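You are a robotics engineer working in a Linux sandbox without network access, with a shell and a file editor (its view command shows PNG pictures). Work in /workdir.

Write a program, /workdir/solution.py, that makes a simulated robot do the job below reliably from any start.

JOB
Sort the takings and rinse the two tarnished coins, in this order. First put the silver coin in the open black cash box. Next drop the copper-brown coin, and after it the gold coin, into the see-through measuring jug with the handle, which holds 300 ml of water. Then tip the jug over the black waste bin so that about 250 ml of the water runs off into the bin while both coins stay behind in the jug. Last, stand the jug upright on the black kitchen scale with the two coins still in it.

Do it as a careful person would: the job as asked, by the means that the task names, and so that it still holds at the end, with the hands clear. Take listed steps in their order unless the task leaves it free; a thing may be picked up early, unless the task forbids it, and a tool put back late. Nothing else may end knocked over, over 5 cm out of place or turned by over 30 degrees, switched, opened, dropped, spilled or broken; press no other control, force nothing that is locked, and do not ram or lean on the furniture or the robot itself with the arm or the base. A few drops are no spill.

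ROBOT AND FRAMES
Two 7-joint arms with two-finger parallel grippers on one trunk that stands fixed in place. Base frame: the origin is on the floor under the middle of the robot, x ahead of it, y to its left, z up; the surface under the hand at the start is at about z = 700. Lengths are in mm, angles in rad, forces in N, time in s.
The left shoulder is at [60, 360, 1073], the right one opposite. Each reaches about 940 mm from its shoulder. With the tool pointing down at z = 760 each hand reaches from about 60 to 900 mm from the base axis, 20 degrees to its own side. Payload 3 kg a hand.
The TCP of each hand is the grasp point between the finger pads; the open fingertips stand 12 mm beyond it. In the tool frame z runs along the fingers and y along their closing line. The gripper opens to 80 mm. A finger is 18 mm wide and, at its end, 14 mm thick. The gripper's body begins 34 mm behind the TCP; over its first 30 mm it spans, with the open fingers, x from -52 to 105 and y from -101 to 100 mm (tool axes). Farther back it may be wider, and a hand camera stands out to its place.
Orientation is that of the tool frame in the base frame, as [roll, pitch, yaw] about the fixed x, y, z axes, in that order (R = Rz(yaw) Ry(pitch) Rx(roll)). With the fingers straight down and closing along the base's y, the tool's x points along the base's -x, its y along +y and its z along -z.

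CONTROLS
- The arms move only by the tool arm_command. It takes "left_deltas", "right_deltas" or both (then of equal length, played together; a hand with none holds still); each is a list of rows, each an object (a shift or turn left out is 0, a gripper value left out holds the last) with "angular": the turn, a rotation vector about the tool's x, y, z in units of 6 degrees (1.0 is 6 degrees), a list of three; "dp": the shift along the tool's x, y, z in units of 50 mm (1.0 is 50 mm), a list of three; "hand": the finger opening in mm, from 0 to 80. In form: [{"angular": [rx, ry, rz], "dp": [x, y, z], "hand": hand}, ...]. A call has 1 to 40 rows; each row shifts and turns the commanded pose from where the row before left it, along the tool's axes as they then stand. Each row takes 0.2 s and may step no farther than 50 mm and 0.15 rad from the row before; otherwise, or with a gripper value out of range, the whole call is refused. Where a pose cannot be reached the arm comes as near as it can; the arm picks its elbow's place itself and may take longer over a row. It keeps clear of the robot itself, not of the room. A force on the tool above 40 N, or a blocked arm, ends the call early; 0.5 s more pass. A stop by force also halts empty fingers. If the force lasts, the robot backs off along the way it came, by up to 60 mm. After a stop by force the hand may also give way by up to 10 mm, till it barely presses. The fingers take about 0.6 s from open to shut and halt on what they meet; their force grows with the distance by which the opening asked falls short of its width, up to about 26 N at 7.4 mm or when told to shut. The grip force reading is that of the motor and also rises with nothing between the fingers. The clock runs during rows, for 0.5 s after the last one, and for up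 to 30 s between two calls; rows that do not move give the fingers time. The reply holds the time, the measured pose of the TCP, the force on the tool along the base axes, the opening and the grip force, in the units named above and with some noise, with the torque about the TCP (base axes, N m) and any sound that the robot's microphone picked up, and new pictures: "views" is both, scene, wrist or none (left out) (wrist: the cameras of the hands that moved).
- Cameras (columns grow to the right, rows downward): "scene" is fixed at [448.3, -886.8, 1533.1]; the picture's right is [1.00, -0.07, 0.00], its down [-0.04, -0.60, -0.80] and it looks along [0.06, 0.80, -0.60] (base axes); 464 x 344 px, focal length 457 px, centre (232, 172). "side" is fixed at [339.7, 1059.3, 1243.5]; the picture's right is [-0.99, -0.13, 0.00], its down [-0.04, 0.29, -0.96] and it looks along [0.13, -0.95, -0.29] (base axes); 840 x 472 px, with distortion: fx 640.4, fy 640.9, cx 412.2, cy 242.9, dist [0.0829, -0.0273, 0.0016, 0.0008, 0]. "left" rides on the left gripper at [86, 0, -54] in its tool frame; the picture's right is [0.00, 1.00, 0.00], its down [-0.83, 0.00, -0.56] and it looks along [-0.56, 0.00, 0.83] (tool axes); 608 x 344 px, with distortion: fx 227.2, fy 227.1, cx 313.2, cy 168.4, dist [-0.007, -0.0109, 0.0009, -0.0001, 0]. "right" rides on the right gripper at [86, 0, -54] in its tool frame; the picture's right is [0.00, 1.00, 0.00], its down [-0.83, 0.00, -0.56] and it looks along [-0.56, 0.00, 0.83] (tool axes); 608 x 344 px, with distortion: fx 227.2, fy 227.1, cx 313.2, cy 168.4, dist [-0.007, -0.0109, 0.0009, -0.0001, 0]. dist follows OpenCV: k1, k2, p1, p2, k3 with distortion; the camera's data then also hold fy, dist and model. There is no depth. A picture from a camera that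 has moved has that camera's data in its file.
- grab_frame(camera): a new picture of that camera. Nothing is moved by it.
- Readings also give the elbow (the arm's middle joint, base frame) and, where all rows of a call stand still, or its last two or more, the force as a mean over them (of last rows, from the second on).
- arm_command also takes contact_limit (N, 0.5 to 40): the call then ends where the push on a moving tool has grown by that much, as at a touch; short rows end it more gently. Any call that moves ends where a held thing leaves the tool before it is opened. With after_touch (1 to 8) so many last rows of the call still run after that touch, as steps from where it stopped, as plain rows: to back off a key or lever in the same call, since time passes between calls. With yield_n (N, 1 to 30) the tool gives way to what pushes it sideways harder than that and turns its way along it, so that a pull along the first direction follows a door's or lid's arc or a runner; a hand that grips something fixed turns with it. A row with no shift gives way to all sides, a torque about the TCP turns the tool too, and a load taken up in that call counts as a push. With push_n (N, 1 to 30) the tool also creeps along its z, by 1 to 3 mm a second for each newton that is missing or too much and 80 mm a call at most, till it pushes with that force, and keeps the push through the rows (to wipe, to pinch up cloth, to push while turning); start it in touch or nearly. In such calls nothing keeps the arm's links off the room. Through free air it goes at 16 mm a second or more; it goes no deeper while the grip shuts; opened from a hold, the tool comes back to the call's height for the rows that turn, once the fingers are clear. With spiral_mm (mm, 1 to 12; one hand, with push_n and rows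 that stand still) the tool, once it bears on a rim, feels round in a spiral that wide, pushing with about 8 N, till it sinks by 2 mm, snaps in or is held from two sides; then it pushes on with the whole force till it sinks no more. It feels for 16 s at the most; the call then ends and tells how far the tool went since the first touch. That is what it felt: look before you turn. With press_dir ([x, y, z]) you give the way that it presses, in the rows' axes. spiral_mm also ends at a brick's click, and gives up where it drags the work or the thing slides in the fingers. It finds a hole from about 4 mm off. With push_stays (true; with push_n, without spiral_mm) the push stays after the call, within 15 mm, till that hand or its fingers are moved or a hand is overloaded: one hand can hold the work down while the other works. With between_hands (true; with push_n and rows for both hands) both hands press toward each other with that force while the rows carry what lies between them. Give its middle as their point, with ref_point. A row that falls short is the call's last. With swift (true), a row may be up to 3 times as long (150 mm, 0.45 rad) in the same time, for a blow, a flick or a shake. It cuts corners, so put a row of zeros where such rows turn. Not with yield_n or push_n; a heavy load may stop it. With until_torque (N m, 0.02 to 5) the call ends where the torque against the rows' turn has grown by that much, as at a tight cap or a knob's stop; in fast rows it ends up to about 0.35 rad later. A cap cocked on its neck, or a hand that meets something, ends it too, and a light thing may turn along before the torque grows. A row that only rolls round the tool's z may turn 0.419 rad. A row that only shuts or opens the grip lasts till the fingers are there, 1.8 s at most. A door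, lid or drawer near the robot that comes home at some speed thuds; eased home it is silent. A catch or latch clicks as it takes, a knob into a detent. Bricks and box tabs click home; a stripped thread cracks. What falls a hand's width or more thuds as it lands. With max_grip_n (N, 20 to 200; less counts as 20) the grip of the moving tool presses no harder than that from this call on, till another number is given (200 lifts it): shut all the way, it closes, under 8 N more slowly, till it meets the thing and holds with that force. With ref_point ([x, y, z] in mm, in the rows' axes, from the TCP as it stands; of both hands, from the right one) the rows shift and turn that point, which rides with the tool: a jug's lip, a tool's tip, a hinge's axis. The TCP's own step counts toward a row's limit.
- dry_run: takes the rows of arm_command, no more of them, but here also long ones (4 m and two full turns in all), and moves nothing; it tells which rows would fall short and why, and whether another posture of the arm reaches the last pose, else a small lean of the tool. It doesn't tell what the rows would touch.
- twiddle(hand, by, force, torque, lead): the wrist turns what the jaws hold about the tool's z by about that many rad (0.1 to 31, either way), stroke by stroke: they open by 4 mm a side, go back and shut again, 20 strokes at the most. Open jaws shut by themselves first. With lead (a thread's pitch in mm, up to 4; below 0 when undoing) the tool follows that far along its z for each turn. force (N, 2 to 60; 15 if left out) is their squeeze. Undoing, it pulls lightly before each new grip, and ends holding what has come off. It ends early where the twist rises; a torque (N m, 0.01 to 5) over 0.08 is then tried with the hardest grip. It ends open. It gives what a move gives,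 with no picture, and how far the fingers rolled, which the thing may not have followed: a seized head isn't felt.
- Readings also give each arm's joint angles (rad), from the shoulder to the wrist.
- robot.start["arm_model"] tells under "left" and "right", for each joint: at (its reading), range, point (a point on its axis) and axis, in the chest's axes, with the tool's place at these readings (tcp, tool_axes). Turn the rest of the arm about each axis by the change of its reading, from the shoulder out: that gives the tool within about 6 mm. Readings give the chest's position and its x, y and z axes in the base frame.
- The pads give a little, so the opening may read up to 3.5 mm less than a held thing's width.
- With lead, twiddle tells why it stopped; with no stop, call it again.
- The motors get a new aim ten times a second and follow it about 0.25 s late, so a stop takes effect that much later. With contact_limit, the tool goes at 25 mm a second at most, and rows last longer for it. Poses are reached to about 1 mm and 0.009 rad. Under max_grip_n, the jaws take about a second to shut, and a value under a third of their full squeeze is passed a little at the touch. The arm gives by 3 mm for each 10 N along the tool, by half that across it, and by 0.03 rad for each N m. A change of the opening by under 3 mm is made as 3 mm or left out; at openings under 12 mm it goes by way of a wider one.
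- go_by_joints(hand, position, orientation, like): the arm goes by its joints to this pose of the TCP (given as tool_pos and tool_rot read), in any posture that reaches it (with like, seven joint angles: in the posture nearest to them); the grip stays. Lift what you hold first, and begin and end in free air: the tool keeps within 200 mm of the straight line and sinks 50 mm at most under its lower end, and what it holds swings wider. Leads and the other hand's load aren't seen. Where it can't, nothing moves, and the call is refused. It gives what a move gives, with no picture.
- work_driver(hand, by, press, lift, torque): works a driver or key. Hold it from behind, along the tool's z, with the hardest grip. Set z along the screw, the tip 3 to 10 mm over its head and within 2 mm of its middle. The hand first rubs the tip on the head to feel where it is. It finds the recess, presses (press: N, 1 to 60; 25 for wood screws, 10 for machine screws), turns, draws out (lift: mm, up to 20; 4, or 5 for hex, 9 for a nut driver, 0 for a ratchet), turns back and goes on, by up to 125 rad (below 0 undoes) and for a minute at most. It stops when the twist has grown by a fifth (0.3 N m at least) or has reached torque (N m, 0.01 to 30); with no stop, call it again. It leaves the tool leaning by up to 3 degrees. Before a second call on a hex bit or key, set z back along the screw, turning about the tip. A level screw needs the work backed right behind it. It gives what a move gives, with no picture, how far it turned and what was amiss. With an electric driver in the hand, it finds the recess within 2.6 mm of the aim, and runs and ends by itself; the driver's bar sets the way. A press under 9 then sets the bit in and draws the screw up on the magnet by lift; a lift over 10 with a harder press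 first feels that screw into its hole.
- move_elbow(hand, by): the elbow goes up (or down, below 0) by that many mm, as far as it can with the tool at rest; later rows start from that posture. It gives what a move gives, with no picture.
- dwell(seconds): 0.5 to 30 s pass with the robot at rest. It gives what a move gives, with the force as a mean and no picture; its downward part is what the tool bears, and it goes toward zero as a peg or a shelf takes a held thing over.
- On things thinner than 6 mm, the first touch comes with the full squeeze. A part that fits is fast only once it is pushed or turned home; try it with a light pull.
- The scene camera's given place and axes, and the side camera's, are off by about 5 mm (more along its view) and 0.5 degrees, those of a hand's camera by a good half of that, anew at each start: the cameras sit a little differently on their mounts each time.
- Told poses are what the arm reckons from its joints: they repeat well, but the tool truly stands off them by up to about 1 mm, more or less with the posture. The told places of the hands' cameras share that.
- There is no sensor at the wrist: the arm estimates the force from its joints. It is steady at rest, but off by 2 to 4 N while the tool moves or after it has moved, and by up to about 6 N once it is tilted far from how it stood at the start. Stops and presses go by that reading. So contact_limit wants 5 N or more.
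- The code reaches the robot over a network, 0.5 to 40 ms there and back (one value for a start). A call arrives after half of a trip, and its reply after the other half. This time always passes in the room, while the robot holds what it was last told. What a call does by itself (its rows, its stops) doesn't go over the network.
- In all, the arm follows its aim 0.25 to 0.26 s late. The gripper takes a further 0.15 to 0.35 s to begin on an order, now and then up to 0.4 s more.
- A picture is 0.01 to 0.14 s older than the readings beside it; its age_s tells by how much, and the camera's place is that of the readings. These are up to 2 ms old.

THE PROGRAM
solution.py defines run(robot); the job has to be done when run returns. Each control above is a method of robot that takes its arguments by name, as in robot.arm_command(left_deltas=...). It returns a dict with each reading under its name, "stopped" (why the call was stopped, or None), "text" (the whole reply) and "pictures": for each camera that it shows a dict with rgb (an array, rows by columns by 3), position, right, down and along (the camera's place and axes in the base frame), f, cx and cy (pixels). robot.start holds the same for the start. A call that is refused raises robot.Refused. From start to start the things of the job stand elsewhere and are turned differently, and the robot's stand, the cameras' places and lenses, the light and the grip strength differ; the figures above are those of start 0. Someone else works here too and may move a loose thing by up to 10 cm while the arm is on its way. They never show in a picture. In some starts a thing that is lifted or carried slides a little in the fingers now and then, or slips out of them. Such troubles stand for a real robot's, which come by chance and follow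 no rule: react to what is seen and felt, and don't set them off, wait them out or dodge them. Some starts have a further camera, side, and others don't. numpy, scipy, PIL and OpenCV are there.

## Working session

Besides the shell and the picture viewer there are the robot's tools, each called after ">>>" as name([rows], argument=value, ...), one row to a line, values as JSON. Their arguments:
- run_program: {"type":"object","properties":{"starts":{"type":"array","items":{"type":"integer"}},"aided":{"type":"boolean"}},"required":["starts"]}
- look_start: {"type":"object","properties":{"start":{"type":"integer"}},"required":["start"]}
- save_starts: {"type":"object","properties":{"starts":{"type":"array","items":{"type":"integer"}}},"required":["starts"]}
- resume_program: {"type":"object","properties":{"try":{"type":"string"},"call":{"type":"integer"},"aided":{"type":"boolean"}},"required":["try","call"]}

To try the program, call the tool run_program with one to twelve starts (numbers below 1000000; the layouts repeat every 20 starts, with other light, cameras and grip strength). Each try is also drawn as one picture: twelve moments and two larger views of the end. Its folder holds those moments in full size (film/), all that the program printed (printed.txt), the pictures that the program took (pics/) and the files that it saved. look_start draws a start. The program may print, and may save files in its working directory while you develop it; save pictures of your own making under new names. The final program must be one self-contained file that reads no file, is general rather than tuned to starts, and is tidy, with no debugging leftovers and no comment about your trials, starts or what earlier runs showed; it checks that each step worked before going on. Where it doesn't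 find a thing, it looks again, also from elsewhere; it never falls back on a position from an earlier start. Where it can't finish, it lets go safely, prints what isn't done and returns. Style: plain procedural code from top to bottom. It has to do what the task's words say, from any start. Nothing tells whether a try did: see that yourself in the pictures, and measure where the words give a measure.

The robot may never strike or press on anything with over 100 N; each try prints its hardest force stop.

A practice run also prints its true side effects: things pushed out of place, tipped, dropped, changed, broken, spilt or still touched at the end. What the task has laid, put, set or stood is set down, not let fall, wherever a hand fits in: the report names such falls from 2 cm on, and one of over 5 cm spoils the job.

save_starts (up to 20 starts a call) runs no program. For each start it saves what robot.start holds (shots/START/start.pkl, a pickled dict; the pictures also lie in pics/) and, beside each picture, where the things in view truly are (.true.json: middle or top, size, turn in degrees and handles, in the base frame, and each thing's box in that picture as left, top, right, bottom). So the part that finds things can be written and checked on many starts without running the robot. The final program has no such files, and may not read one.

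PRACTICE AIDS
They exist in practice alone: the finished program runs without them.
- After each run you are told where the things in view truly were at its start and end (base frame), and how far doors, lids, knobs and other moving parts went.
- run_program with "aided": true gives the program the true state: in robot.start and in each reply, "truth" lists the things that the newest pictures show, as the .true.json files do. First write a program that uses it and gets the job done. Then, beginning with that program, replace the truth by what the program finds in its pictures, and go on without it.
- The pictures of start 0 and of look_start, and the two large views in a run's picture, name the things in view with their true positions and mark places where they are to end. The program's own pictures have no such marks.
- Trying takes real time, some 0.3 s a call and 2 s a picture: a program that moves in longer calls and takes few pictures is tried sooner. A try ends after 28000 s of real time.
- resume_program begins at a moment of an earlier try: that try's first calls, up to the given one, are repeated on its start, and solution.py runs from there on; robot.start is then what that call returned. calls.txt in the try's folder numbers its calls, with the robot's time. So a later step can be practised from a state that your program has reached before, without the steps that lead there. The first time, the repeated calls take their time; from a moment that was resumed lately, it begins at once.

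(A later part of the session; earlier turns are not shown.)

```bash
cd /workdir; sed -n 1,520p solution.py
```

```text
"""Sort three coins, rinse two of them in the jug, pour the water off and stand the jug on the scale.

Lengths are in mm and angles in rad, in the robot's base frame unless said otherwise.
A thing's place is (x, y, yaw) on the bench. `w` is a dict with the robot, its latest
readings and all that is known of the room.
"""
from itertools import product

import cv2
import numpy as np
from scipy import ndimage
from scipy.optimize import linear_sum_assignment
from scipy.spatial.transform import Rotation, Slerp

UP = np.array([0.0, 0.0, 1.0])
HANDS = ("left", "right")
BENCH = 700.0
TRAVEL_HEIGHT = BENCH + 340
SEARCH_MIDDLE, SEARCH_HALF = (650.0, 0.0), 520.0
TRIES = 4

COIN_WIDTH = {"silver": 21.0, "copper": 26.0, "gold": 23.0}
# Colours as the logarithms of green over red and of blue over green.
COIN_TINT = {"silver": (-0.07, -0.09), "copper": (-0.45, -0.45), "gold": (-0.26, -0.7)}
COIN_OPENING = 42.0

# The jug's own frame: origin under the middle of its base, x toward the handle, z up.
JUG_HEIGHT = 145.0
JUG_LIP = np.array([-72.0, 0.0, 144.0])
JUG_GRIP = np.array([78.0, 0.0, 114.0])
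JUG_GRIP_WIDTH, JUG_OPENING = 48.0, 76.0
WATER_ML, POUR_ML = 300.0, 250.0
# The water that the jug can keep (ml) at a tilt toward its spout (degrees).
KEPT_ML, KEPT_TILT = (4, 26, 45, 71, 129, 188, 300), (84.8, 81.3, 78.4, 75.5, 70.2, 65.2, 56.0)

BIN_HEIGHT, BIN_RADIUS = 270.0, 120.0
BOX_HALF = np.array([125.0, 84.0, 26.5])
LID_ANGLE = np.radians(105)
BOX_FLOOR = 4.0
SCALE_HALF = np.array([81.0, 107.0, 9.0])
SCALE_HEIGHT, PAN_OFFSET = 18.0, 18.0


class Failed(Exception):
    """A step of the job cannot be finished."""


# ---------------------------------------------------------------- geometry

def unit(v):
    return v / np.linalg.norm(v)


def wrap(angle):
    return (angle + np.pi) % (2 * np.pi) - np.pi


def heading(yaw):
    return np.array([np.cos(yaw), np.sin(yaw), 0.0])


def bearing(v):
    return np.arctan2(v[..., 1], v[..., 0])


def turns(count):
    return np.arange(count) * 2 * np.pi / count


def about(axis, angle):
    return Rotation.from_euler(axis, angle).as_matrix()


def at_height(place, z):
    return np.array([place[0], place[1], z])


def tool_down(yaw, lean=0.0):
    """Fingers down, the camera looking toward yaw; with lean they point that way too."""
    return about("z", yaw) @ about("y", -lean) @ np.diag([-1.0, 1.0, -1.0])


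def tool_yaw(R):
    return np.arctan2(-R[..., 1, 0] - R[..., 0, 1], R[..., 1, 1] - R[..., 0, 0])


def open_lid():
    """The middle, axes and half sizes of the cash box's lid; the hinge is at +y."""
    axes = about("x", -LID_ANGLE)
    hinge = np.array([0.0, BOX_HALF[1], 2 * BOX_HALF[2]])
    half = np.array([BOX_HALF[0], BOX_HALF[1], 13.0])
    return hinge + axes @ [0, -half[1], half[2]], axes, half


def place_frame(place, z=BENCH):
    return at_height(place, z), about("z", place[2])


def rim_distance(aside, above):
    return np.hypot(np.maximum(aside, 0), np.maximum(above, 0)) + np.minimum(np.maximum(aside, above), 0)


def cone_distance(X, place, low_radius, top_radius, low, top):
    radius = np.interp(X[..., 2], [low, top], [low_radius, top_radius])
    return rim_distance(np.linalg.norm(X[..., :2] - place[:2], axis=-1) - radius, X[..., 2] - top)


def block_distance(X, middle, axes, half):
    outside = np.abs((X - middle) @ axes) - half
    return np.linalg.norm(np.maximum(outside, 0), axis=-1) + np.minimum(outside.max(-1), 0)


def solid_distance(name, X):
    """How far points in a thing's own frame are outside it, or outside the cash box's lid or the walls of its tray."""
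    if name == "jug":
        cones = (0, 50, 60, 0, 145), (-57, 0, 16, 100, 145), (72, 12, 12, 0, 137), (90, 13, 13, 0, 137)
        return np.min([cone_distance(X, (out, 0), *cone) for out, *cone in cones], 0)
    if name == "box":
        return np.minimum(block_distance(X, UP * BOX_HALF[2], np.eye(3), BOX_HALF), solid_distance("lid", X))
    if name == "lid":
        return block_distance(X, *open_lid())
    if name == "tray":
        aside = np.abs(block_distance(X[..., :2], 0, np.eye(2), BOX_HALF[:2] - 3)) - 3
        return rim_distance(aside, X[..., 2] - 2 * BOX_HALF[2])
    if name == "scale":
        return block_distance(X, (0, -PAN_OFFSET, SCALE_HALF[2]), np.eye(3), SCALE_HALF)
    if name == "bin":
        return cone_distance(X, (0, 0), 99, BIN_RADIUS + 3, 0, BIN_HEIGHT)
    return cone_distance(X, (0, 0), 14, 14, 0, 2)


def ground(w, place):
    """The height of what a thing at this place stands on."""
    for name, height in (("scale", SCALE_HEIGHT), ("box", BOX_FLOOR)):
        if name in w["things"]:
            origin, axes = place_frame(w["things"][name])
            if solid_distance(name, (at_height(place, BENCH + 9) - origin) @ axes) < 0:
                return BENCH + height
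    return BENCH


def thing_frame(w, name):
    place = w["things"][name]
    return place_frame(place, BENCH if name in ("bin", "box", "scale") else ground(w, place))


def lies_in_box(w, place):
    return ground(w, place) == BENCH + BOX_FLOOR


def things_distance(w, X, ignore):
    """How far points are from the nearest of the known things."""
    distance = np.full(X.shape[:-1], np.inf)
    for name in w["things"]:
        origin, axes = thing_frame(w, name)
        for part in ("tray", "lid") if name == "box" else (name,):
            if part not in ignore:
                distance = np.minimum(distance, solid_distance(part, (X - origin) @ axes))
    return distance


# ---------------------------------------------------------------- the arms

STRAIGHT_ELBOW = 0.47
FOLDED_WRIST = -0.25

# Balls (x, y, z, radius) in the tool frame that enclose the hand, its camera and the last links.
HAND_BALLS = np.array(
    [(0, y, z, 31) for y in range(-78, 79, 26) for z in (-62, -85)]
    + [(-39, y, z, 17) for y in (-7, 7) for z in (-55, -72)]
    + [(94, 0, -66, 24), (55, 0, -85, 15), (0, -68, -130, 27)]
    + [(0, 0, -130, 47), (0, 0, -165, 47), (0, 0, -207, 58), (0, 0, -240, 50)], float)
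# The same for the jug, in its own frame.
JUG_BALLS = np.array(
    [(0, 0, 50, 54), (0, 0, 90, 58), (-60, 0, 133, 15), (94, 0, 38, 13), (94, 0, 75, 13)]
    + [(r * np.cos(a), r * np.sin(a), z, 15) for r, z in ((38, 13), (46, 132))
       for a in turns(8)], float)


def read_arm(start, hand):
    """The arm's joint axes and limits in the base frame."""
    model = start["arm_model"][hand]
    axes, origin = np.array(start["chest axes"]).T, np.array(start["chest position"])
    limits = np.array(model["range"])
    arm = {"at": np.array(model["at"]), "low": limits[:, 0], "high": limits[:, 1],
           "point": np.array(model["point"]) @ axes.T + origin,
           "axis": np.array([unit(axes @ a) for a in model["axis"]]),
           "tcp": axes @ model["tcp"] + origin,
           "R": Rotation.from_matrix(axes @ np.array(model["tool_axes"]).T).as_matrix()}
    arm["shoulder"] = arm["point"][0]
    arm["roll_sign"] = -np.sign(arm["axis"][6] @ arm["R"][:, 2])
    side = np.sign(arm["shoulder"][1])
    arm["rest"] = np.array([520.0, side * 560, BENCH + 580]), tool_down(-side * 1.25, 0.35)
    arm["parked"] = inverse(arm, arm["rest"][0][None], arm["rest"][1][None])[0]
    return arm


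def forward(arm, q):
    """Tool places, tool axes, joint places and joint axes for rows of joint angles."""
    R, shift = np.tile(np.eye(3), (len(q), 1, 1)), np.zeros((len(q), 3))
    points, axes = np.zeros((2, len(q), 7, 3))
    for j in range(7):
        points[:, j], axes[:, j] = R @ arm["point"][j] + shift, R @ arm["axis"][j]
        R = R @ Rotation.from_rotvec(np.outer(q[:, j] - arm["at"][j], arm["axis"][j])).as_matrix()
        shift = points[:, j] - R @ arm["point"][j]
    return R @ arm["tcp"] + shift, R @ arm["R"], points, axes


def inverse(arm, P, R, q=None):
    """Joint angles with the elbow up for rows of tool poses, and the ease of each (rad to spare)."""
    middle, half = (arm["low"] + arm["high"]) / 2, (arm["high"] - arm["low"]) / 2
    rounds = 24 if q is None else 9
    if q is None:
        out = bearing(P - arm["shoulder"])
        q = np.tile([0.0, 0.4, 0.0, 1.9, 0.0, 0.85, 0.0], (len(P), 1))
        q[:, 0] = out * arm["axis"][0, 2]
        q[:, 6] = middle[6] + wrap(arm["roll_sign"] * (tool_yaw(R) - out) - middle[6])
    for i in range(rounds + 1):
        tcp, axes_now, points, axes = forward(arm, q)
        miss = np.c_[(P - tcp) / 300, Rotation.from_matrix(R @ axes_now.transpose(0, 2, 1)).as_rotvec()]
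        if i == rounds:
            break
        Jt = np.concatenate([np.cross(axes, tcp[:, None] - points) / 300, axes], 2)
        J = Jt.transpose(0, 2, 1)
        drift = -0.4 * ((q - middle) / half) ** 7 - 0.2 * q * np.eye(7)[2]
        drift = drift[..., None] * (i < rounds - 3)
        step = (Jt @ np.linalg.solve(J @ Jt + 2e-3 * np.eye(6), miss[..., None] - J @ drift) + drift)[..., 0]
        q = np.clip(q + step / np.maximum(1, np.abs(step).max(1, keepdims=True) / 0.4), arm["low"], arm["high"])
    ease = np.minimum(q - arm["low"], arm["high"] - q).min(1)
    ease = np.minimum(ease, np.minimum(q[:, 3] - STRAIGHT_ELBOW, q[:, 5] - FOLDED_WRIST))
    short = 300 * np.linalg.norm(miss, axis=1)
    return q, np.where(short < 3, ease, -0.2 - short / 100)


def hand_balls(width, grip=None):
    """Balls for the fingers, the hand and a jug in it; the fingers' are small, as they may come close."""
    fingers = [(0, s * (width / 2 + out), z, -2) for s in (-1, 1) for out, z in ((7, 8), (14, -18))]
    balls = np.vstack([HAND_BALLS, fingers])
    if grip is None:
        return balls
    return np.vstack([balls, np.c_[(JUG_BALLS[:, :3] - grip[0]) @ grip[1], JUG_BALLS[:, 3]]])


def arm_balls(arm, q, balls):
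    """Middles (pose, ball, xyz) and radii of the balls round a whole arm."""
    tcp, R, points, axes = forward(arm, q)
    elbow, wrist, across = points[:, 3], points[:, 5], axes[:, 5]
    links = [wrist + t * (elbow - wrist) + bulge * across
             for t, bulge in ((0, 0), (0, 65), (0.2, 55), (0.4, 35), (0.6, 0), (0.8, 0), (1, 0))]
    hand = tcp[:, None] + balls[:, :3] @ R.transpose(0, 2, 1)
    return np.concatenate([hand, np.stack(links, 1)], 1), np.r_[balls[:, 3], np.full(len(links), 63.0)]


def clearance(w, hand, q, balls, ignore=()):
    """How far the arm stays from the things, the bench, the robot's stand and the other, parked arm."""
    X, radii = arm_balls(w["arm"][hand], q, balls)
    room = [things_distance(w, X, ignore), block_distance(X, (0, 0, 370), np.eye(3), (180, 480, 370))]
    room += [cone_distance(X, arm["shoulder"], 75, 75, 0, arm["shoulder"][2]) for arm in w["arm"].values()]
    other = w["arm"][other_hand(hand)]
    middles, sizes = arm_balls(other, other["parked"], HAND_BALLS[::3])
    room += [np.linalg.norm(X - middle, axis=-1) - size - 30 for middle, size in zip(middles[0], sizes)]
    gaps = np.min(room, 0) - radii
    body = len(HAND_BALLS)
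    return np.minimum(gaps.min(1), (X[:, :body, 2] - radii[:body]).min(1) - BENCH + 10)


def rate_paths(w, hand, paths, balls, ignore=(), q=None):
    """Follow paths (lists of poses) in thought; the first joint angles, least ease and least clearance of each."""
    ease, gap, first = np.inf, np.inf, None
    for poses in zip(*paths):
        q, spare = inverse(w["arm"][hand], np.array([p for p, _ in poses]), np.array([R for _, R in poses]), q)
        ease, gap = np.minimum(ease, spare), np.minimum(gap, clearance(w, hand, q, balls, ignore))
        first = q if first is None else first
    return first, ease, gap


def merit(ease, gap, wanted_gap=25.0):
    """0 where reach and room are ample, -1 where either is used up."""
    ease, gap = np.minimum(ease / 0.45 - 1, 0), np.minimum(gap / wanted_gap - 1, 0)
    return np.minimum(ease, gap) + 0.1 * np.maximum(ease, gap)


# ---------------------------------------------------------------- moving

def other_hand(hand):
    return HANDS[1 - HANDS.index(hand)]


def joints(w, hand):
    return np.array(w["now"][hand + "_joint angles"])


def opening(w, hand):
    return w["now"][hand + "_grip_width"]


def tool_pose(w, hand):
    return np.array(w["now"][hand + "_tool_pos"]), Rotation.from_euler("xyz", w["now"][hand + "_tool_rot"]).as_matrix()


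def call(w, control, **arguments):
    reply = getattr(w["robot"], control)(**arguments)
    w["now"].update(reply)
    return reply


def make_rows(poses, step, turn):
    """Rows of arm_command through the poses, which start and end softly."""
    P, R = np.array([p for p, _ in poses]), Rotation.from_matrix(np.array([R for _, R in poses]))
    effort = np.maximum(np.linalg.norm(np.diff(P, axis=0), axis=1) / step, (R[:-1].inv() * R[1:]).magnitude() / turn)
    knots = np.r_[0, np.cumsum(effort + 1e-6)]
    count = int(np.ceil(knots[-1]))
    shares = np.r_[0, 0.5, np.ones(count - 1), 0.5] if count > 2 else np.r_[0, np.ones(count)]
    times = np.minimum(np.cumsum(shares) / count, 1) * knots[-1]
    P, R = np.stack([np.interp(times, knots, c) for c in P.T], 1), Slerp(knots, R)(times)
    shifts = R[:-1].inv().apply(np.diff(P, axis=0)) / 50
    twists = (R[:-1].inv() * R[1:]).as_rotvec() / np.radians(6)
    return [{"dp": shift.tolist(), "angular": twist.tolist()} for shift, twist in zip(shifts, twists)]


def pose_error(w, hand, pose):
    p, R = tool_pose(w, hand)
    return max(np.linalg.norm(p - pose[0]), 100 * Rotation.from_matrix(R.T @ pose[1]).magnitude())


def move(w, hand, poses, step=45.0, turn=0.14, **options):
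    """Lead the tool through the poses; False if the robot stopped it on the way."""
    rows = make_rows([tool_pose(w, hand)] + list(poses), step, turn)
    for i in range(0, len(rows), 40):
        if call(w, "arm_command", **{hand + "_deltas": rows[i:i + 40]}, **options)["stopped"]:
            return False
    return True


def reach(w, hand, poses, step=45.0, turn=0.14, within=2.0):
    """Move, and make up for what is left at the end; False if the tool did not get there."""
    if not move(w, hand, poses, step, turn):
        return False
    for _ in range(2):
        if within < pose_error(w, hand, poses[-1]) < 40 and not move(w, hand, poses[-1:], step, turn):
            return False
    return pose_error(w, hand, poses[-1]) < within + 3


def set_opening(w, hand, width):
    if abs(opening(w, hand) - width) > 1.5:
        call(w, "arm_command", **{hand + "_deltas": [{"hand": width}]})


def touch_down(w, hand, pose):
    """Creep toward the pose; True if something was met before it."""
    return not move(w, hand, [pose], step=1.1, contact_limit=5)


def backed_off(pose, distance):
    return pose[0] - distance * pose[1][:, 2], pose[1]


def raised(pose, height):
    return pose[0] + UP * height, pose[1]


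def step_aside(w, hand, pose, balls):
    """This pose of the hand with the jug, or one a little aside if something overhangs the jug there."""
    shifts = [np.zeros(3), *(45 * heading(yaw) for yaw in turns(12))]
    stages = (0.5, 0), (1, 0), (1, 40), (1, 80), (1, 120)
    paths = [[(pose[0] + share * shift + UP * up, pose[1]) for share, up in stages] for shift in shifts]
    gaps = np.minimum(rate_paths(w, hand, paths, balls, ("jug",))[2], 25) - [10 * shift.any() for shift in shifts]
    return pose[0] + shifts[np.argmax(gaps)], pose[1]


def route(w, hand, goal, balls, ignore=(), lowest=0.0, risk=None):
    """A clear way to the goal: up, across (turning the way the wrist allows) and down."""
    arm, ends = w["arm"][hand], (tool_pose(w, hand), goal)
    (p0, R0), (p1, R1) = (step_aside(w, hand, end, balls) if w["held"] and end[0][2] < lowest else end for end in ends)
    q0, q1 = joints(w, hand), inverse(arm, p1[None], R1[None])[0][0]
    swing = arm["roll_sign"] * (q1[6] - q0[6]) + wrap(bearing(p1 - arm["shoulder"]) - bearing(p0 - arm["shoulder"]))
    swing += wrap(tool_yaw(R1) - tool_yaw(R0) - swing)
    shares = np.linspace(0, 1, 15)
    leans = Slerp([0, 1], Rotation.from_matrix([R0, about("z", -swing) @ R1]))(shares).as_matrix()
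    turned = [about("z", t * swing) @ lean for t, lean in zip(shares, leans)]
    aside = heading(bearing(p1 - p0) + np.pi / 2)
    from_ends = np.linalg.norm((p1 - p0)[:2]) * np.array([shares, 1 - shares])
    paths, costs = [], []
    heights = np.r_[BENCH + np.array([0, 130, 180, 240, 300, 350]), max(p0[2], p1[2]) + np.array([0, 30])]
    for height, slope, bow in product(heights, (np.inf, 1.4, 0.7), (0, -70, 70, -150, 150)):
        line = p0 + np.outer(shares, p1 - p0) + np.outer(bow * np.sin(np.pi * shares), aside)
        ramps = ((from_ends + 1) * slope + [[p0[2]], [p1[2]]]).min(0)
        line[:, 2] = np.maximum(np.maximum(line[:, 2], lowest), np.minimum(height, ramps))
        up, down = [(p0, R0), ((p0 + line[0]) / 2, R0)], [((p1 + line[-1]) / 2, R1), (p1, R1)]
        paths.append([*up, *zip(line, turned), *down, goal])
        points = np.vstack([p0, line, p1])
        costs.append(np.linalg.norm(np.diff(points, axis=0), axis=1).sum() / 2500 + (risk(points) if risk else 0))
    _, ease, gap = rate_paths(w, hand, [path[1:] for path in paths], balls, ignore, np.tile(q0, (len(paths), 1)))
    clear = (gap > min(2, clearance(w, hand, q0[None], balls, ignore)[0] - 2)) & (ease > -0.2)
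    return paths[np.argmax(merit(ease + 0.2, gap, 35.0) - costs + 9 * clear)] if clear.any() else None


def lift_elbow(w, hand):
    """Bring an elbow that has sunk outward, toward what may stand beside the robot, up again."""
    arm, (p, R) = w["arm"][hand], tool_pose(w, hand)
    sunk = forward(arm, inverse(arm, p[None], R[None])[0])[2][0, 3, 2] - w["now"][hand + "_elbow"][2]
    if sunk > 25:
        call(w, "move_elbow", hand=hand, by=float(sunk))


def travel(w, hand, goal):
    """Bring an empty hand to a pose in free air; by the joints if its way is barred or the shoulder turned over."""
    lift_elbow(w, hand)
    balls = hand_balls(opening(w, hand))
    path = route(w, hand, goal, balls, lowest=BENCH + 130)
    if path and reach(w, hand, path, within=4) and abs(joints(w, hand)[2]) < np.pi / 2:
        return True
    p, R = tool_pose(w, hand)
    move(w, hand, [(at_height(p, max(p[2], TRAVEL_HEIGHT)), R)])
    above = at_height(goal[0], max(goal[0][2], TRAVEL_HEIGHT))
    try:
        call(w, "go_by_joints", hand=hand, position=above.tolist(),
             orientation=Rotation.from_matrix(goal[1]).as_euler("xyz").tolist(),
             like=inverse(w["arm"][hand], above[None], goal[1][None])[0][0].tolist())
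    except w["robot"].Refused:
        return False
    return reach(w, hand, [goal], within=4)


def park(w, hand):
    """Out of the other arm's way, with the camera on the bench."""
    if pose_error(w, hand, w["arm"][hand]["rest"]) > 15:
        travel(w, hand, w["arm"][hand]["rest"])
        lift_elbow(w, hand)


def go_and_look(w, hand, target, slant, away_from):
    """Bring the hand over a point at a slant, from another side than the yaw `away_from`; the yaw taken."""
    options = [(yaw, height) for yaw in turns(12) for height in (230, 330)]
    poses = [(target + height * (UP - slant * heading(yaw)), tool_down(yaw)) for yaw, height in options]
    _, ease, gap = rate_paths(w, hand, [[pose] for pose in poses], hand_balls(opening(w, hand)))
    values = merit(ease, gap, 45.0) - [height / 1500 for _, height in options]
    if away_from is not None:
        values -= [0.4 * max(0, np.cos(yaw - away_from)) for yaw, _ in options]
    best = np.argmax(values)
    travel(w, hand, poses[best])
    return options[best][0]


# ---------------------------------------------------------------- pictures

def ring(radius, z, x=0.0, y=0.0, count=36):
    return np.array([(x + radius * np.cos(a), y + radius * np.sin(a), z) for a in turns(count)])


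def block(low, high):
    return np.array(list(product(*np.linspace(low, high, 5).T)))


def handle_part(*path):
    """A piece of the jug's handle through points (x, z)."""
    return np.vstack([ring(1, 0, count=12) @ about("y", lean).T * [5, 10.5, 5] + [x, 0, z]
                      for x, z in path for lean in (0, np.pi / 2)])


# The things as convex parts, each a cloud of points in the thing's own frame.
SHAPES = {
    "jug": [np.vstack([ring(50, 0), ring(59, 144)]),
            np.vstack([ring(55, 110), ring(61, 143), ring(22, 143, -51.5)]),
            handle_part((60, 133), (82, 133)), handle_part((82, 133), (91, 129), (94.5, 119)),
            handle_part((94.5, 119), (94.5, 37))],
    "bin": [np.vstack([ring(95, 0), ring(117, 262), ring(120, 268)])],
    "box": [np.vstack([block((-120, -79, 0), (120, 79, 6)), block((-123, -82, 8), (123, 82, 53))]),
            open_lid()[0] + block((-123, -83, -12), (123, 88, 12)) @ open_lid()[1].T],
    "scale": [np.vstack([ring(14, z, x, y - PAN_OFFSET, 12) for x in (-67, 67) for y in (-93, 93) for z in (4, 17)])],
}
# Their outlines: the measure that falls there, and the parts that make the silhouette.
FEATURES = {name: [("darkness", parts)] for name, parts in SHAPES.items()}
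FEATURES["jug"] = [("blueness", SHAPES["jug"]), ("lightness", [SHAPES["jug"][1][36:]])]


def pad_parts(width):
    return [block((-9, side * (width / 2 + 0.5), -5), (9, side * (width / 2 + 9), 10)) for side in (-1, 1)]


def finger_parts(width):
    return [np.vstack([block((-10, side * (width / 2 + inner), z), (10, side * (width / 2 + outer), z))
                       for z, inner, outer in levels])
            for side in (-1, 1) for levels in (((12, 0, 14), (-4, 0, 15)), ((-2, 6, 16), (-40, 6, 32)))]


def project(view, X):
    """Pixels and depths of points."""
    seen = (X - view["position"]) @ view["axes"]
    return seen[..., :2] / np.maximum(seen[..., 2:], 1.0) * view["focal"] + view["centre"], seen[..., 2]


def doubt(view, depth):
    """By how many pixels the camera's told place and axes may mislead."""
    angle, shift = (0.006, 1.0) if view["camera"] in HANDS else (0.01, 6.0)
    return view["focal"][0] * (angle + shift / depth)


def ramp(values, zero, one):
    return np.clip((values - zero) / (one - zero), 0, 1)


def sample(image, pixels):
    if not pixels.size:
        return np.zeros(pixels.shape[:-1], image.dtype)
    return cv2.remap(image, np.float32(pixels), None, cv2.INTER_LINEAR)


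def rims(view, parts, frame):
    """For each part, the points that span its silhouette."""
    for part in parts:
        X = frame[0] + part @ frame[1].T
        X = X[project(view, X)[1] > 15]
        if len(X) > 3:
            yield X[cv2.convexHull(np.float32(project(view, X)[0]), returnPoints=False)[:, 0]]


def silhouette(view, parts, frame, margin=0):
    mask = np.zeros(view["rgb"].shape[:2], np.uint8)
```

```bash
cd /workdir; sed -n 520,1000p solution.py
```

```text
    mask = np.zeros(view["rgb"].shape[:2], np.uint8)
    for X in rims(view, parts, frame):
        corners = np.int32(np.round(project(view, X)[0]))
        cv2.fillPoly(mask, [corners], 1)
        if margin:
            cv2.polylines(mask, [corners], True, 1, 2 * margin)
    return mask


def make_view(w, camera, picture):
    """An undistorted picture with its camera, its colour measures, and a mask of what the robot leaves free."""
    view = {"camera": camera, "position": np.array(picture["position"], float),
            "axes": np.array([picture["right"], picture["down"], picture["along"]], float).T,
            "focal": np.array([picture["f"], picture.get("fy", picture["f"])]),
            "centre": np.array([picture["cx"], picture["cy"]]) - 0.5}
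    lens = np.vstack([np.c_[np.diag(view["focal"]), view["centre"]], UP])
    rgba = cv2.cvtColor(np.ascontiguousarray(picture["rgb"]), cv2.COLOR_RGB2RGBA)
    rgba = cv2.undistort(rgba, lens, np.array(picture.get("dist", np.zeros(5)), float))
    view["rgb"] = np.float32(rgba[..., :3])
    view["free"] = cv2.erode(np.uint8(rgba[..., 3] == 255), np.ones((5, 5)), borderValue=0)

    red, green, blue = np.log(cv2.GaussianBlur(view["rgb"], None, 0.7) + 12).transpose(2, 0, 1)
    view["blueness"], view["lightness"], view["darkness"] = blue - red, 1.5 * blue, 0.6 * blue - 1.6 * red
    view["wood"] = np.float32((red - blue > 0.75) & (red - green > 0.3) & (green - blue > 0.2))
    dimness = np.median(np.append(red[view["wood"] > 0], 5.0)) - red
    view["black"] = np.float32(ramp(blue - red, -0.85, -0.55) * ramp(dimness, -0.3, 0.7))
    view["clear"] = np.float32(ramp(blue - red, -0.6, -0.05) * ramp(dimness, 0.95, 0.6) * ramp(dimness, -0.7, -0.1))

    if camera in HANDS:
        view["position"] += hand_camera_error(w, view)
        view["free"] &= 1 - silhouette(view, finger_parts(opening(w, camera)), tool_pose(w, camera), 6)
    else:
        shift, turn = w["scene_error"]
        view["position"], view["axes"] = view["position"] + shift, turn @ view["axes"]
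    for hand in set(HANDS) - {camera}:
        middles, radii = arm_balls(w["arm"][hand], joints(w, hand)[None], hand_balls(60))
        for pixel, depth, radius in zip(*project(view, middles[0]), np.maximum(radii, 20)):
            if depth > radius:
                cv2.circle(view["free"], np.int32(pixel), int(view["focal"][0] * radius / depth), 0, -1)
    return view


def hand_camera_error(w, view):
    """How far a hand's camera is off its told place, by where it has seen the empty finger pads so far."""
    hand = view["camera"]
    tcp, axes = tool_pose(w, hand)
    if not w["held"] and not w["coin"] and opening(w, hand) > 20:
        pads = [("darkness", pad_parts(opening(w, hand)))]
        (origin, _), share, _ = fit_shape([view], pads, (tcp, axes), [4, 4, 4, 0, 0, 0], (6, 4, 3, 2, 1, 0, 0))
        if share > 0.55:
            w["pad_errors"][hand].append((tcp - origin) @ axes)
    return axes @ np.median(w["pad_errors"][hand] or [np.zeros(3)], 0)


def outline(view, parts, frame, spacing):
    """Evenly spaced points of a shape's silhouette, with their pixels and outward normals."""
    points, normals = [np.zeros((0, 3))], [np.zeros((0, 2))]
    for X in rims(view, parts, frame):
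        X = np.vstack([X, X[0]])
        pixels, depths = project(view, X)
        sides = np.diff(pixels, axis=0)
        lengths = np.linalg.norm(sides, axis=1) + 1e-9
        knots = np.r_[0, np.cumsum(lengths)]
        at = np.arange(spacing / 2, knots[-1], spacing)
        weighted = np.stack([np.interp(at, knots, c / depths) for c in (*X.T, 1)], 1)
        points.append(weighted[:, :3] / weighted[:, 3:])
        normals.append((sides[:, ::-1] * [1, -1] / lengths[:, None])[np.searchsorted(knots, at) - 1])
    points, normals = np.vstack(points), np.vstack(normals)
    pixels = project(view, points)[0]
    keep = sample(view["free"] & (1 - silhouette(view, parts, frame)), (pixels + 2 * normals)[None])[0] > 0
    return points[keep], pixels[keep], normals[keep]


def find_edges(view, measure, parts, frame, leeway):
    """Near the silhouette, the edges where the measure falls outward: their strengths, offsets, doubts (px)
    and points, and how each offset changes with a shift of its point."""
    points, pixels, normals = outline(view, parts, frame, 4.0)
    depths = project(view, points)[1]
    doubts = doubt(view, depths)
    steps = np.outer(2 * doubts + view["focal"][0] * leeway / depths, np.linspace(-1, 1, 41))
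    gaps = np.maximum(steps[:, 21:22], 1.2)
    inner, outer = (sample(view[measure], pixels[:, None] + (steps + side * gaps)[..., None] * normals[:, None])
                    for side in (-1, 1))
    fall = np.maximum(inner - outer, 0)
    peaks = fall * (fall >= ndimage.maximum_filter1d(fall, 5))
    strengths = peaks ** 2 / (peaks ** 2 + 0.15 ** 2) * np.exp(-2 * np.linspace(-1, 1, 41) ** 2)
    strengths *= sample(view["free"], pixels[:, None] + (steps + gaps)[..., None] * normals[:, None])
    best = np.arange(len(points)), strengths.argmax(1)
    slopes = np.c_[normals * view["focal"], -np.sum(normals * (pixels - view["centre"]), 1)] / depths[:, None]
    return strengths[best], steps[best], doubts, points, slopes @ view["axes"].T


def fit_shape(views, features, frame, spreads, leeways, pivot=(0, 0, 0)):
    """Shift and turn a shape, by about `spreads` along and round its own axes, onto the edges in the views.

    Gives its frame, the share of its outline that lies on an edge, and that outline's length (px).
    """
    total, share, length = np.zeros(6), 0.0, 0
    for leeway in leeways:
        found = [find_edges(view, measure, parts, frame, leeway) for view in views for measure, parts in features]
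        strengths, offsets, doubts, points, slopes = map(np.concatenate, zip(*found))
        middle = frame[0] + frame[1] @ pivot
        J = np.c_[slopes @ frame[1], np.cross(points - middle, slopes) @ frame[1]] * spreads
        weighted = J.T * strengths / (10 * doubts ** 2)
        step = np.linalg.solve(weighted @ J + np.eye(6), weighted @ offsets - total)
        total += step
        axes = frame[1] @ Rotation.from_rotvec((step * spreads)[3:]).as_matrix()
        frame = middle + frame[1] @ (step * spreads)[:3] - axes @ pivot, axes
        share, length = strengths.sum() / (len(points) + 10), 4 * len(points)
    return frame, share, length


def level_grid(middle, half, step, z):
    xs, ys = (c + np.arange(-round(half / step), round(half / step) + 1) * step for c in middle[:2])
    return np.stack([*np.meshgrid(xs, ys, indexing="ij"), np.full((len(xs), len(ys)), z)], -1)


def find_discs(view, middle, half, z):
    """Round marks of a coin's size on a level: their places, widths, roundness, colours and ground colours."""
    blur = np.linalg.norm(view["position"] - at_height(middle, z)) / view["focal"][0]
    step = np.clip(0.7 * blur, 0.5, 1.5)
    grid = level_grid(middle, half, step, z)
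    pixels = project(view, grid)[0]
    image = cv2.GaussianBlur(np.log(sample(view["rgb"], pixels) + 12), None, 1.0)
    seen = cv2.erode(sample(view["free"], pixels), np.ones((7, 7)))
    along_x, along_y = np.gradient(image, axis=(0, 1))
    slope = along_x + 1j * along_y
    grain = seen * np.sum(slope ** 2, 2) / (np.sum(np.abs(slope) ** 2, 2) + 0.03 ** 2)
    radial = level_grid((0, 0), 22, step, 0) @ [1, 1j, 0]
    widths, roundness = np.arange(18.0, 30.0), []
    for width in widths:
        band = np.exp(-((np.abs(radial) - width / 2) / step) ** 2)
        kernel = band * np.exp(2j * np.angle(radial)) / band.sum()
        roundness.append(sum(cv2.filter2D(np.float32(part(grain)), -1, part(kernel)) for part in (np.real, np.imag)))
    roundness = np.array(roundness)
    best = roundness.max(0)
    discs = []
    for i, j in np.argwhere((best > 0.55) & (best == ndimage.maximum_filter(best, int(16 / step)))):
        around = sample(image, np.array([ring(radius / step, 0, j, i)[:, :2] for radius in (3, 5, 7, 18, 21)]))
        depth = np.linalg.norm(view["position"] - grid[i, j])
        weights = np.maximum(roundness[:, i, j] - 0.8 * best[i, j], 0)
        discs.append({"place": at_height(grid[i, j], 0),
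                      "width": weights @ widths / weights.sum(), "roundness": best[i, j],
                      "colour": np.median(around[:3], (0, 1)), "warmth": np.percentile(around[3:] @ [1, 0, -1], 65),
                      "blur": depth / view["focal"][0], "doubt": doubt(view, depth) * depth / view["focal"][0]})
    return discs


# ---------------------------------------------------------------- finding things

# For each thing: its colour and the heights at which it is sought.
LOOKS = {"bin": ("black", (15, 130, 250)), "jug": ("clear", (10, 70, 130)),
         "scale": ("black", (9,)), "box": ("black", (8, 45, 120, 190))}


def uncovered(w, view, name):
    """The view without what the jug in the hand and the known things in front hide of a thing."""
    def distance(other):
        return np.linalg.norm(thing_frame(w, other)[0] + UP * SHAPES[other][0][:, 2].mean() - view["position"])

    free = view["free"].copy()
    for other in SHAPES.keys() & w["things"].keys() - {name}:
        if other == "jug" and w["held"]:
            free &= 1 - silhouette(view, SHAPES["jug"], jug_frame(w), 6)
        elif name not in w["things"] or distance(other) < distance(name):
            free &= 1 - silhouette(view, SHAPES[other], thing_frame(w, other), 3)
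    return dict(view, free=free)


def likely_places(views, name, middle, half):
    """Where the views agree best on a body of the thing's colour and cross sections."""
    colour, levels = LOOKS[name]
    step, margin = (4, 34) if name == "jug" else (8, 28)
    yaws, scores = turns(1 if name == "bin" else 24), 0
    for z in levels:
        grid = level_grid(middle, half + step * margin, step, BENCH + z)
        total, count = 0.2 * np.log(0.3), 0.2
        for view in views:
            pixels = project(view, grid)[0]
            seen = sample(view["free"], pixels)
            total, count = total + seen * np.log(sample(view[colour], pixels) + 0.05), count + seen
        filled = np.float32(np.exp(total / count))
        outside = solid_distance(name, level_grid((0, 0), step * margin, step, z) @ about("z", yaws[:, None])[:, None])
        bands = -outside * np.exp(-(outside / (4 * step)) ** 2)
        scores += np.array([cv2.filter2D(filled, -1, np.maximum(band, 0) / band[band > 0].sum()
                                         - np.minimum(band, 0) / band[band < 0].sum()) for band in bands])
    grid, scores = grid[margin:-margin, margin:-margin], scores[:, margin:-margin, margin:-margin]
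    window = 24 if name == "jug" else 7, 11, 11
    peaks = scores == ndimage.maximum_filter(scores, window, mode=("wrap", "nearest", "nearest"))
    ranked = np.argwhere(peaks)[np.argsort(-scores[peaks])]
    return [at_height(grid[i, j], yaws[k]) for k, i, j in ranked[:8 if name == "box" else 3]]


def fit_place(w, views, name, place):
    """The place near this one that suits the views best: (evidence for it, share of its outline found, place)."""
    frame = place_frame(place, ground(w, place) if name == "jug" else BENCH)
    spreads = [30, 30, 0, 0, 0, 0 if name == "bin" else 0.3]
    (origin, axes), share, length = fit_shape(views, FEATURES[name], frame, spreads, (30, 20, 12, 5, 0, 0))
    return (share - 0.3) * length, share, at_height(origin, bearing(axes[:, 0]))


def moved_by(old, new):
    return np.linalg.norm(new[:2] - old[:2]) + 40 * abs(wrap(new[2] - old[2]))


def display_light(views, place):
    """How bright the views show the spot where a scale at this place has its display."""
    origin, axes = place_frame(place, BENCH + SCALE_HEIGHT)
    spot = origin + block((-25, -110, 0), (25, -96, 0))[None] @ axes.T
    lights = [sample(view["rgb"][..., 1], project(view, spot)[0])[sample(view["free"], project(view, spot)[0]) > 0]
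              for view in views]
    return np.median(np.concatenate([*lights, [0]]))


def turned_jug(w, views, place):
    """This place with the yaw at which the views show the jug's spout and handle best."""
    def support(yaw):
        frame = place_frame(at_height(place, yaw), ground(w, place))
        return sum(find_edges(view, "blueness", SHAPES["jug"], frame, 5)[0].sum() for view in views)

    return at_height(place, max(turns(30), key=support))


def find_thing(w, views, name, middle, half):
    """The place of the jug, box, bin or scale within `half` of a point; None if it is not seen there."""
    views = [uncovered(w, view, name) for view in views]
    guesses, known = likely_places(views, name, middle, half), w["things"].get(name)
    if known is not None:
        guesses += [known, at_height(guesses[0], known[2])]
    fits = [fit_place(w, views, name, place) for place in guesses]
    if name == "jug":
        fits.append(fit_place(w, views, name, turned_jug(w, views, max(fits, key=lambda fit: fit[0])[2])))
    if known is not None:
        fits = [(evidence * (0.8 + 0.2 * np.cos(place[2] - known[2])) / (1 + moved_by(known, place) / 800),
                 share, place) for evidence, share, place in fits]
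    _, share, place = max(fits, key=lambda fit: fit[0])
    if share < 0.45:
        return None
    if name == "scale":
        ways = place, place + [0, 0, np.pi] - 2 * PAN_OFFSET * heading(place[2] + np.pi / 2)
        if known is not None:
            return max(ways, key=lambda way: np.cos(way[2] - known[2]))
        return max(ways, key=lambda way: display_light(views, way))
    return place


def find_bench(w, views):
    """The outline of the bench's wooden top, as far as it has been seen."""
    grid = level_grid(SEARCH_MIDDLE, SEARCH_HALF + 200, 8, BENCH)
    views = [uncovered(w, view, "bench") for view in views]
    wood, seen = (sum(sample(view["free"] * view[key], project(view, grid)[0]) for view in views)
                  for key in ("wood", "free"))
    top = grid[ndimage.binary_opening(wood > 0.7 * seen + 0.5, iterations=2), :2]
    return cv2.convexHull(np.float32(np.vstack([w["bench"], top])))[:, 0]


def inside_bench(w, point):
    return cv2.pointPolygonTest(w["bench"], (float(point[0]), float(point[1])), True)


def coin_likeness(disc, name):
    """How well a round mark suits a coin by its size and colour; glare pales the colour or wipes it out."""
    tints = np.outer(np.linspace(0.55, 1.1, 6), COIN_TINT[name])
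    tint = np.exp(-np.sum((np.diff(disc["colour"]) - tints) ** 2, 1).min() / 0.035)
    size = np.exp(-((disc["width"] - COIN_WIDTH[name] - 0.7 * disc["blur"]) / 3.5) ** 2)
    return ramp(disc["roundness"], 0.55, 0.85) * size * (0.5 if disc["colour"][0] > 5.5 else tint)


def find_coins(w, views, middle, half, boxed=False):
    """The places of the coins still to be moved that lie within `half` of a point: on the bench, or in the cash box."""
    names, views = w["coins"], [uncovered(w, view, "box" if boxed else "bench") for view in views]
    found = [find_discs(view, middle, half, BENCH + BOX_FLOOR * boxed + 2) for view in views]
    places, votes = [], []
    for place in (disc["place"] for disc in sorted(sum(found, []), key=lambda disc: disc["doubt"])):
        counted = any(moved_by(place, other) < 20 for other in places)
        if counted or inside_bench(w, place) < -12 or lies_in_box(w, place) != boxed:
            continue
        vote = np.zeros(len(names))
        for view, discs in zip(views, found):
            near = [disc for disc in discs if moved_by(place, disc["place"]) < 5 + 1.5 * disc["doubt"]]
            pixel, depth = project(view, at_height(place, BENCH)[None, None])
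            weight = np.clip(2.5 * view["focal"][0] / max(depth[0, 0], 1), 0.5, 2.0)
            if near:
                on_wood = max(0.4 if half < SEARCH_HALF else 0.15, ramp(near[0]["warmth"], 0.45, 0.75))
                vote += weight * (1 if boxed else on_wood) * np.array([coin_likeness(near[0], name) for name in names])
            else:
                vote -= 0.25 * weight * sample(view["free"], pixel)[0, 0]
        places.append(place)
        votes.append(vote / [1 + (moved_by(w["things"].get(name, place), place) / 350) ** 2 for name in names])
    votes = np.reshape(votes, (len(places), len(names)))
    return {names[n]: places[p] for p, n in zip(*linear_sum_assignment(-np.maximum(votes, 0))) if votes[p, n] > 0.45}


def find_silver_in_box(w, views):
    coins = find_coins(w, views, w["things"]["box"], 150, boxed=True)
    return {name: place for name, place in coins.items() if name == "silver"}


def true_up_scene_camera(w, view):
    """Correct the scene camera's place and axes by the black things, as the hands' cameras found them."""
    frames = {name: thing_frame(w, name) for name in ("bin", "box", "scale")}
    parts = [origin - view["position"] + part @ axes.T
             for name, (origin, axes) in frames.items() for part in SHAPES[name]]
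    (origin, axes), share, _ = fit_shape([view], [("darkness", parts)], (view["position"], np.eye(3)),
                                         [8, 8, 8, 0.01, 0.01, 0.01], (15, 8, 4, 0, 0))
    if share > 0.4:
        shift, turn = w["scene_error"]
        w["scene_error"] = shift + axes.T @ (view["position"] - origin), axes.T @ turn


def coin_in_jug(w, view, name):
    """Whether the view through the jug's mouth shows the coin's colour under the water."""
    place = w["things"]["jug"]
    grid = level_grid(place, 44, 1.0, BENCH + 6)
    pixels = project(view, grid)[0]
    mouth = view["free"] & silhouette(view, [ring(57, JUG_HEIGHT)], place_frame(place))
    floor = (np.linalg.norm(grid[..., :2] - place[:2], axis=-1) < 44) & (sample(mouth, pixels) > 0)
    if floor.sum() < 1500:
        return False
    tints = np.diff(np.log(cv2.GaussianBlur(sample(view["rgb"], pixels), None, 1.5) + 12))
    redder, yellower = (np.median(tints[floor], 0) - tints).transpose(2, 0, 1)
    marks = floor & (redder + yellower > 0.2) & ((yellower > redder) == (name == "gold"))
    return 7 < ndimage.distance_transform_edt(marks).max() < 17


# ---------------------------------------------------------------- looking

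# Where the hands look over the bench from: (x, y toward the hand's own side, z, yaw toward that side, lean).
SURVEY_ROUNDS = (((420, 170, 1200, 0.1, -0.25), (650, 200, 1180, -0.05, -0.22)),
                 ((470, 330, 1150, -0.5, 0.0), (540, 40, 1110, -0.6, -0.1)),
                 ((380, 0, 1110, 0.5, 0.1), (620, 380, 1150, -1.0, -0.1)))


def take_views(w, cameras):
    return [make_view(w, camera, call(w, "grab_frame", camera=camera)["pictures"][camera]) for camera in cameras]


def find_all(w, views):
    """Find the things and the coins still to be moved; the names of those not found."""
    known, w["things"] = w["things"], {}
    for name in LOOKS:
        place = find_thing(w, views, name, SEARCH_MIDDLE, SEARCH_HALF)
        if place is not None:
            w["things"][name] = place
    missing = [name for name in LOOKS if name not in w["things"]]
    w["things"] = known | w["things"]
    w["bench"] = find_bench(w, views)
    coins = find_coins(w, views, SEARCH_MIDDLE, SEARCH_HALF)
    if "silver" in w["coins"] and "silver" in known and "silver" not in coins:
        coins |= find_silver_in_box(w, views)
    w["things"].update(coins)
    return missing + [name for name in w["coins"] if name not in coins]


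def survey(w):
    """Look over the whole bench, from more places as long as something is missing."""
    for hand in HANDS:
        set_opening(w, hand, 80)
    views = take_views(w, ("scene", *HANDS))
    for poses in SURVEY_ROUNDS:
        for hand, side in zip(HANDS, (1, -1)):
            park(w, other_hand(hand))
            for x, y, z, yaw, lean in poses:
                travel(w, hand, (np.array([x, side * y, z], float), tool_down(side * yaw, lean)))
                views += take_views(w, [hand])
        missing = find_all(w, views)
        if not missing:
            true_up_scene_camera(w, views[0])
            return
    raise Failed("these were not found: " + ", ".join(missing))


def check_place(w, name, cameras=("scene", *HANDS), close_up=False):
    """Look again for a thing near where it was; how far its place had to be changed (inf: gone from a close-up)."""
    old, views = w["things"][name], take_views(w, cameras)
    if name in COIN_WIDTH:
        place = find_coins(w, views, old, 125, lies_in_box(w, old)).get(name)
    else:
        place = find_thing(w, views, name, old, 110)
    if place is None:
        in_view = [outline(uncovered(w, view, name), SHAPES[name], thing_frame(w, name), 4.0)[0]
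                   for view in views if name in SHAPES]
        hidden = len(np.vstack(in_view)) < 60 if name in SHAPES else lies_in_box(w, old)
        if hidden:
            return 0.0
        if close_up:
            return np.inf
        raise Failed(f"the {name} is not where it was")
    if name in ("bin", "box") and moved_by(old, place) < 15:
        return 0.0
    w["things"][name] = place
    return moved_by(old, place)


def check_grip(w):
    """See how the jug sits in the fingers; False if it has left them."""
    hand, (point, turn) = w["held"]
    if opening(w, hand) < JUG_GRIP_WIDTH - 6:
        call(w, "dwell", seconds=1)
    if opening(w, hand) < 2:
        base, axes = jug_frame(w)
        w["held"], w["things"]["jug"] = None, at_height(base, bearing(axes[:, 0]))
        move(w, hand, [raised(tool_pose(w, hand), 60)], step=15)
        return False
    point = at_height((JUG_GRIP[0] + (opening(w, hand) - JUG_GRIP_WIDTH) / 2) * heading(bearing(point)), point[2])
    by_wall, views, fits = opening(w, hand) < 30, take_views(w, [hand]), []
    w["held"] = hand, (point, turn)
    base, axes = jug_frame(w)
    spreads = [2, 2, 8, 0.03, 0.03, 0.2] if by_wall else [2, 0, 5, 0, 0.03, 0]
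    for twist, sunk in product((0, 0.45, -0.45), (0, 12, 24, 36)) if by_wall else ((0, 0), (0, 10)):
        guess = base - sunk * axes[:, 2], axes @ about("z", twist)
        pivot = UP * point[2] if by_wall else point
        fits.append(fit_shape(views, FEATURES["jug"], guess, spreads, (12, 8, 5, 3, 1, 0), pivot))
    (base, axes), share, _ = max(fits, key=lambda fit: fit[1])
    if share > 0.25:
        tcp, R = tool_pose(w, hand)
        w["held"] = hand, ((tcp - base) @ axes, axes.T @ R)
    return True


def coin_arrived(w, hand, name, vessel, released):
    """Look where a coin went from the fingers: True if into its vessel as meant, False if it has to be taken again."""
    spot = at_height(tool_pose(w, hand)[0], BENCH)
    w["things"][name], yaws = at_height(spot, 0), [None, None]
    for look in range(TRIES + 1):
        if look or not released:
            set_opening(w, hand, COIN_OPENING)
            target, slant = (thing_frame(w, vessel)[0], -0.1) if look % 2 else (spot, 0.35)
            yaws[look % 2] = go_and_look(w, hand, target, slant, yaws[look % 2])
        views = take_views(w, [hand])
        boxed = find_silver_in_box(w, views) if vessel == "box" else {}
        place = (boxed or find_coins(w, views, spot, 250)).get(name)
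        if place is not None:
            w["things"][name] = place
            return released and name in boxed
        if vessel == "jug" and coin_in_jug(w, views[0], name):
            return True
    if released or vessel == "jug" and np.linalg.norm((spot - w["things"]["jug"])[:2]) < 35:
        return True
    raise Failed(f"the {name} coin slipped out of the fingers and is not to be seen")


# ---------------------------------------------------------------- planning

# How far above the place of release a coin is brought before it is lowered.
HOVER = {"box": 56.0, "jug": 110.0}
# The merit lost by standing the jug down for another grip, and by each rad of lean at a coin.
REGRIP_COST, LEAN_COST = 0.55, 1.6


def toward_shoulder(w, hand, place):
    return heading(bearing(w["arm"][hand]["shoulder"] - place))


def merits(w, hand, paths, balls, ignore, wanted_gap=25.0):
    return merit(*rate_paths(w, hand, paths, balls, ignore)[1:], wanted_gap)


def best_of(options, values):
    return values.max(), options[np.argmax(values)]


def pinch_pose(point, yaw, lean):
    """The fingertips on the ground at both sides of a coin, which lies by their lowest edge if they lean."""
    slant = abs(lean)
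    ahead = 12 * np.sin(slant) - 9 * np.cos(slant) + np.interp(slant, [0, 0.1, 0.17, 0.35], [9, 4.5, 2, 0.3])
    depth = 12 * np.cos(slant) + 9 * np.sin(slant)
    return point + depth * UP - np.sign(lean) * ahead * heading(yaw), tool_down(yaw, lean)


def press_pose(point, yaw, lean, roll):
    """The shut fingers with their lowest corner on top of a coin."""
    R = tool_down(yaw, lean) @ about("x", roll)
    corner = np.append(np.clip(-R[2, :2] / 0.1, -1, 1) * (8, 12), 12)
    return point + 2 * UP - R @ corner, R


def release_pose(w, vessel, spot, yaw, lean):
    """The tool with a coin just over the cash box's floor, the hand clear of its rim, or in the mouth of the jug."""
    place = w["things"][vessel]
    pose = pinch_pose(at_height(place, BENCH) + about("z", place[2]) @ [*spot, 0], yaw, lean)
```

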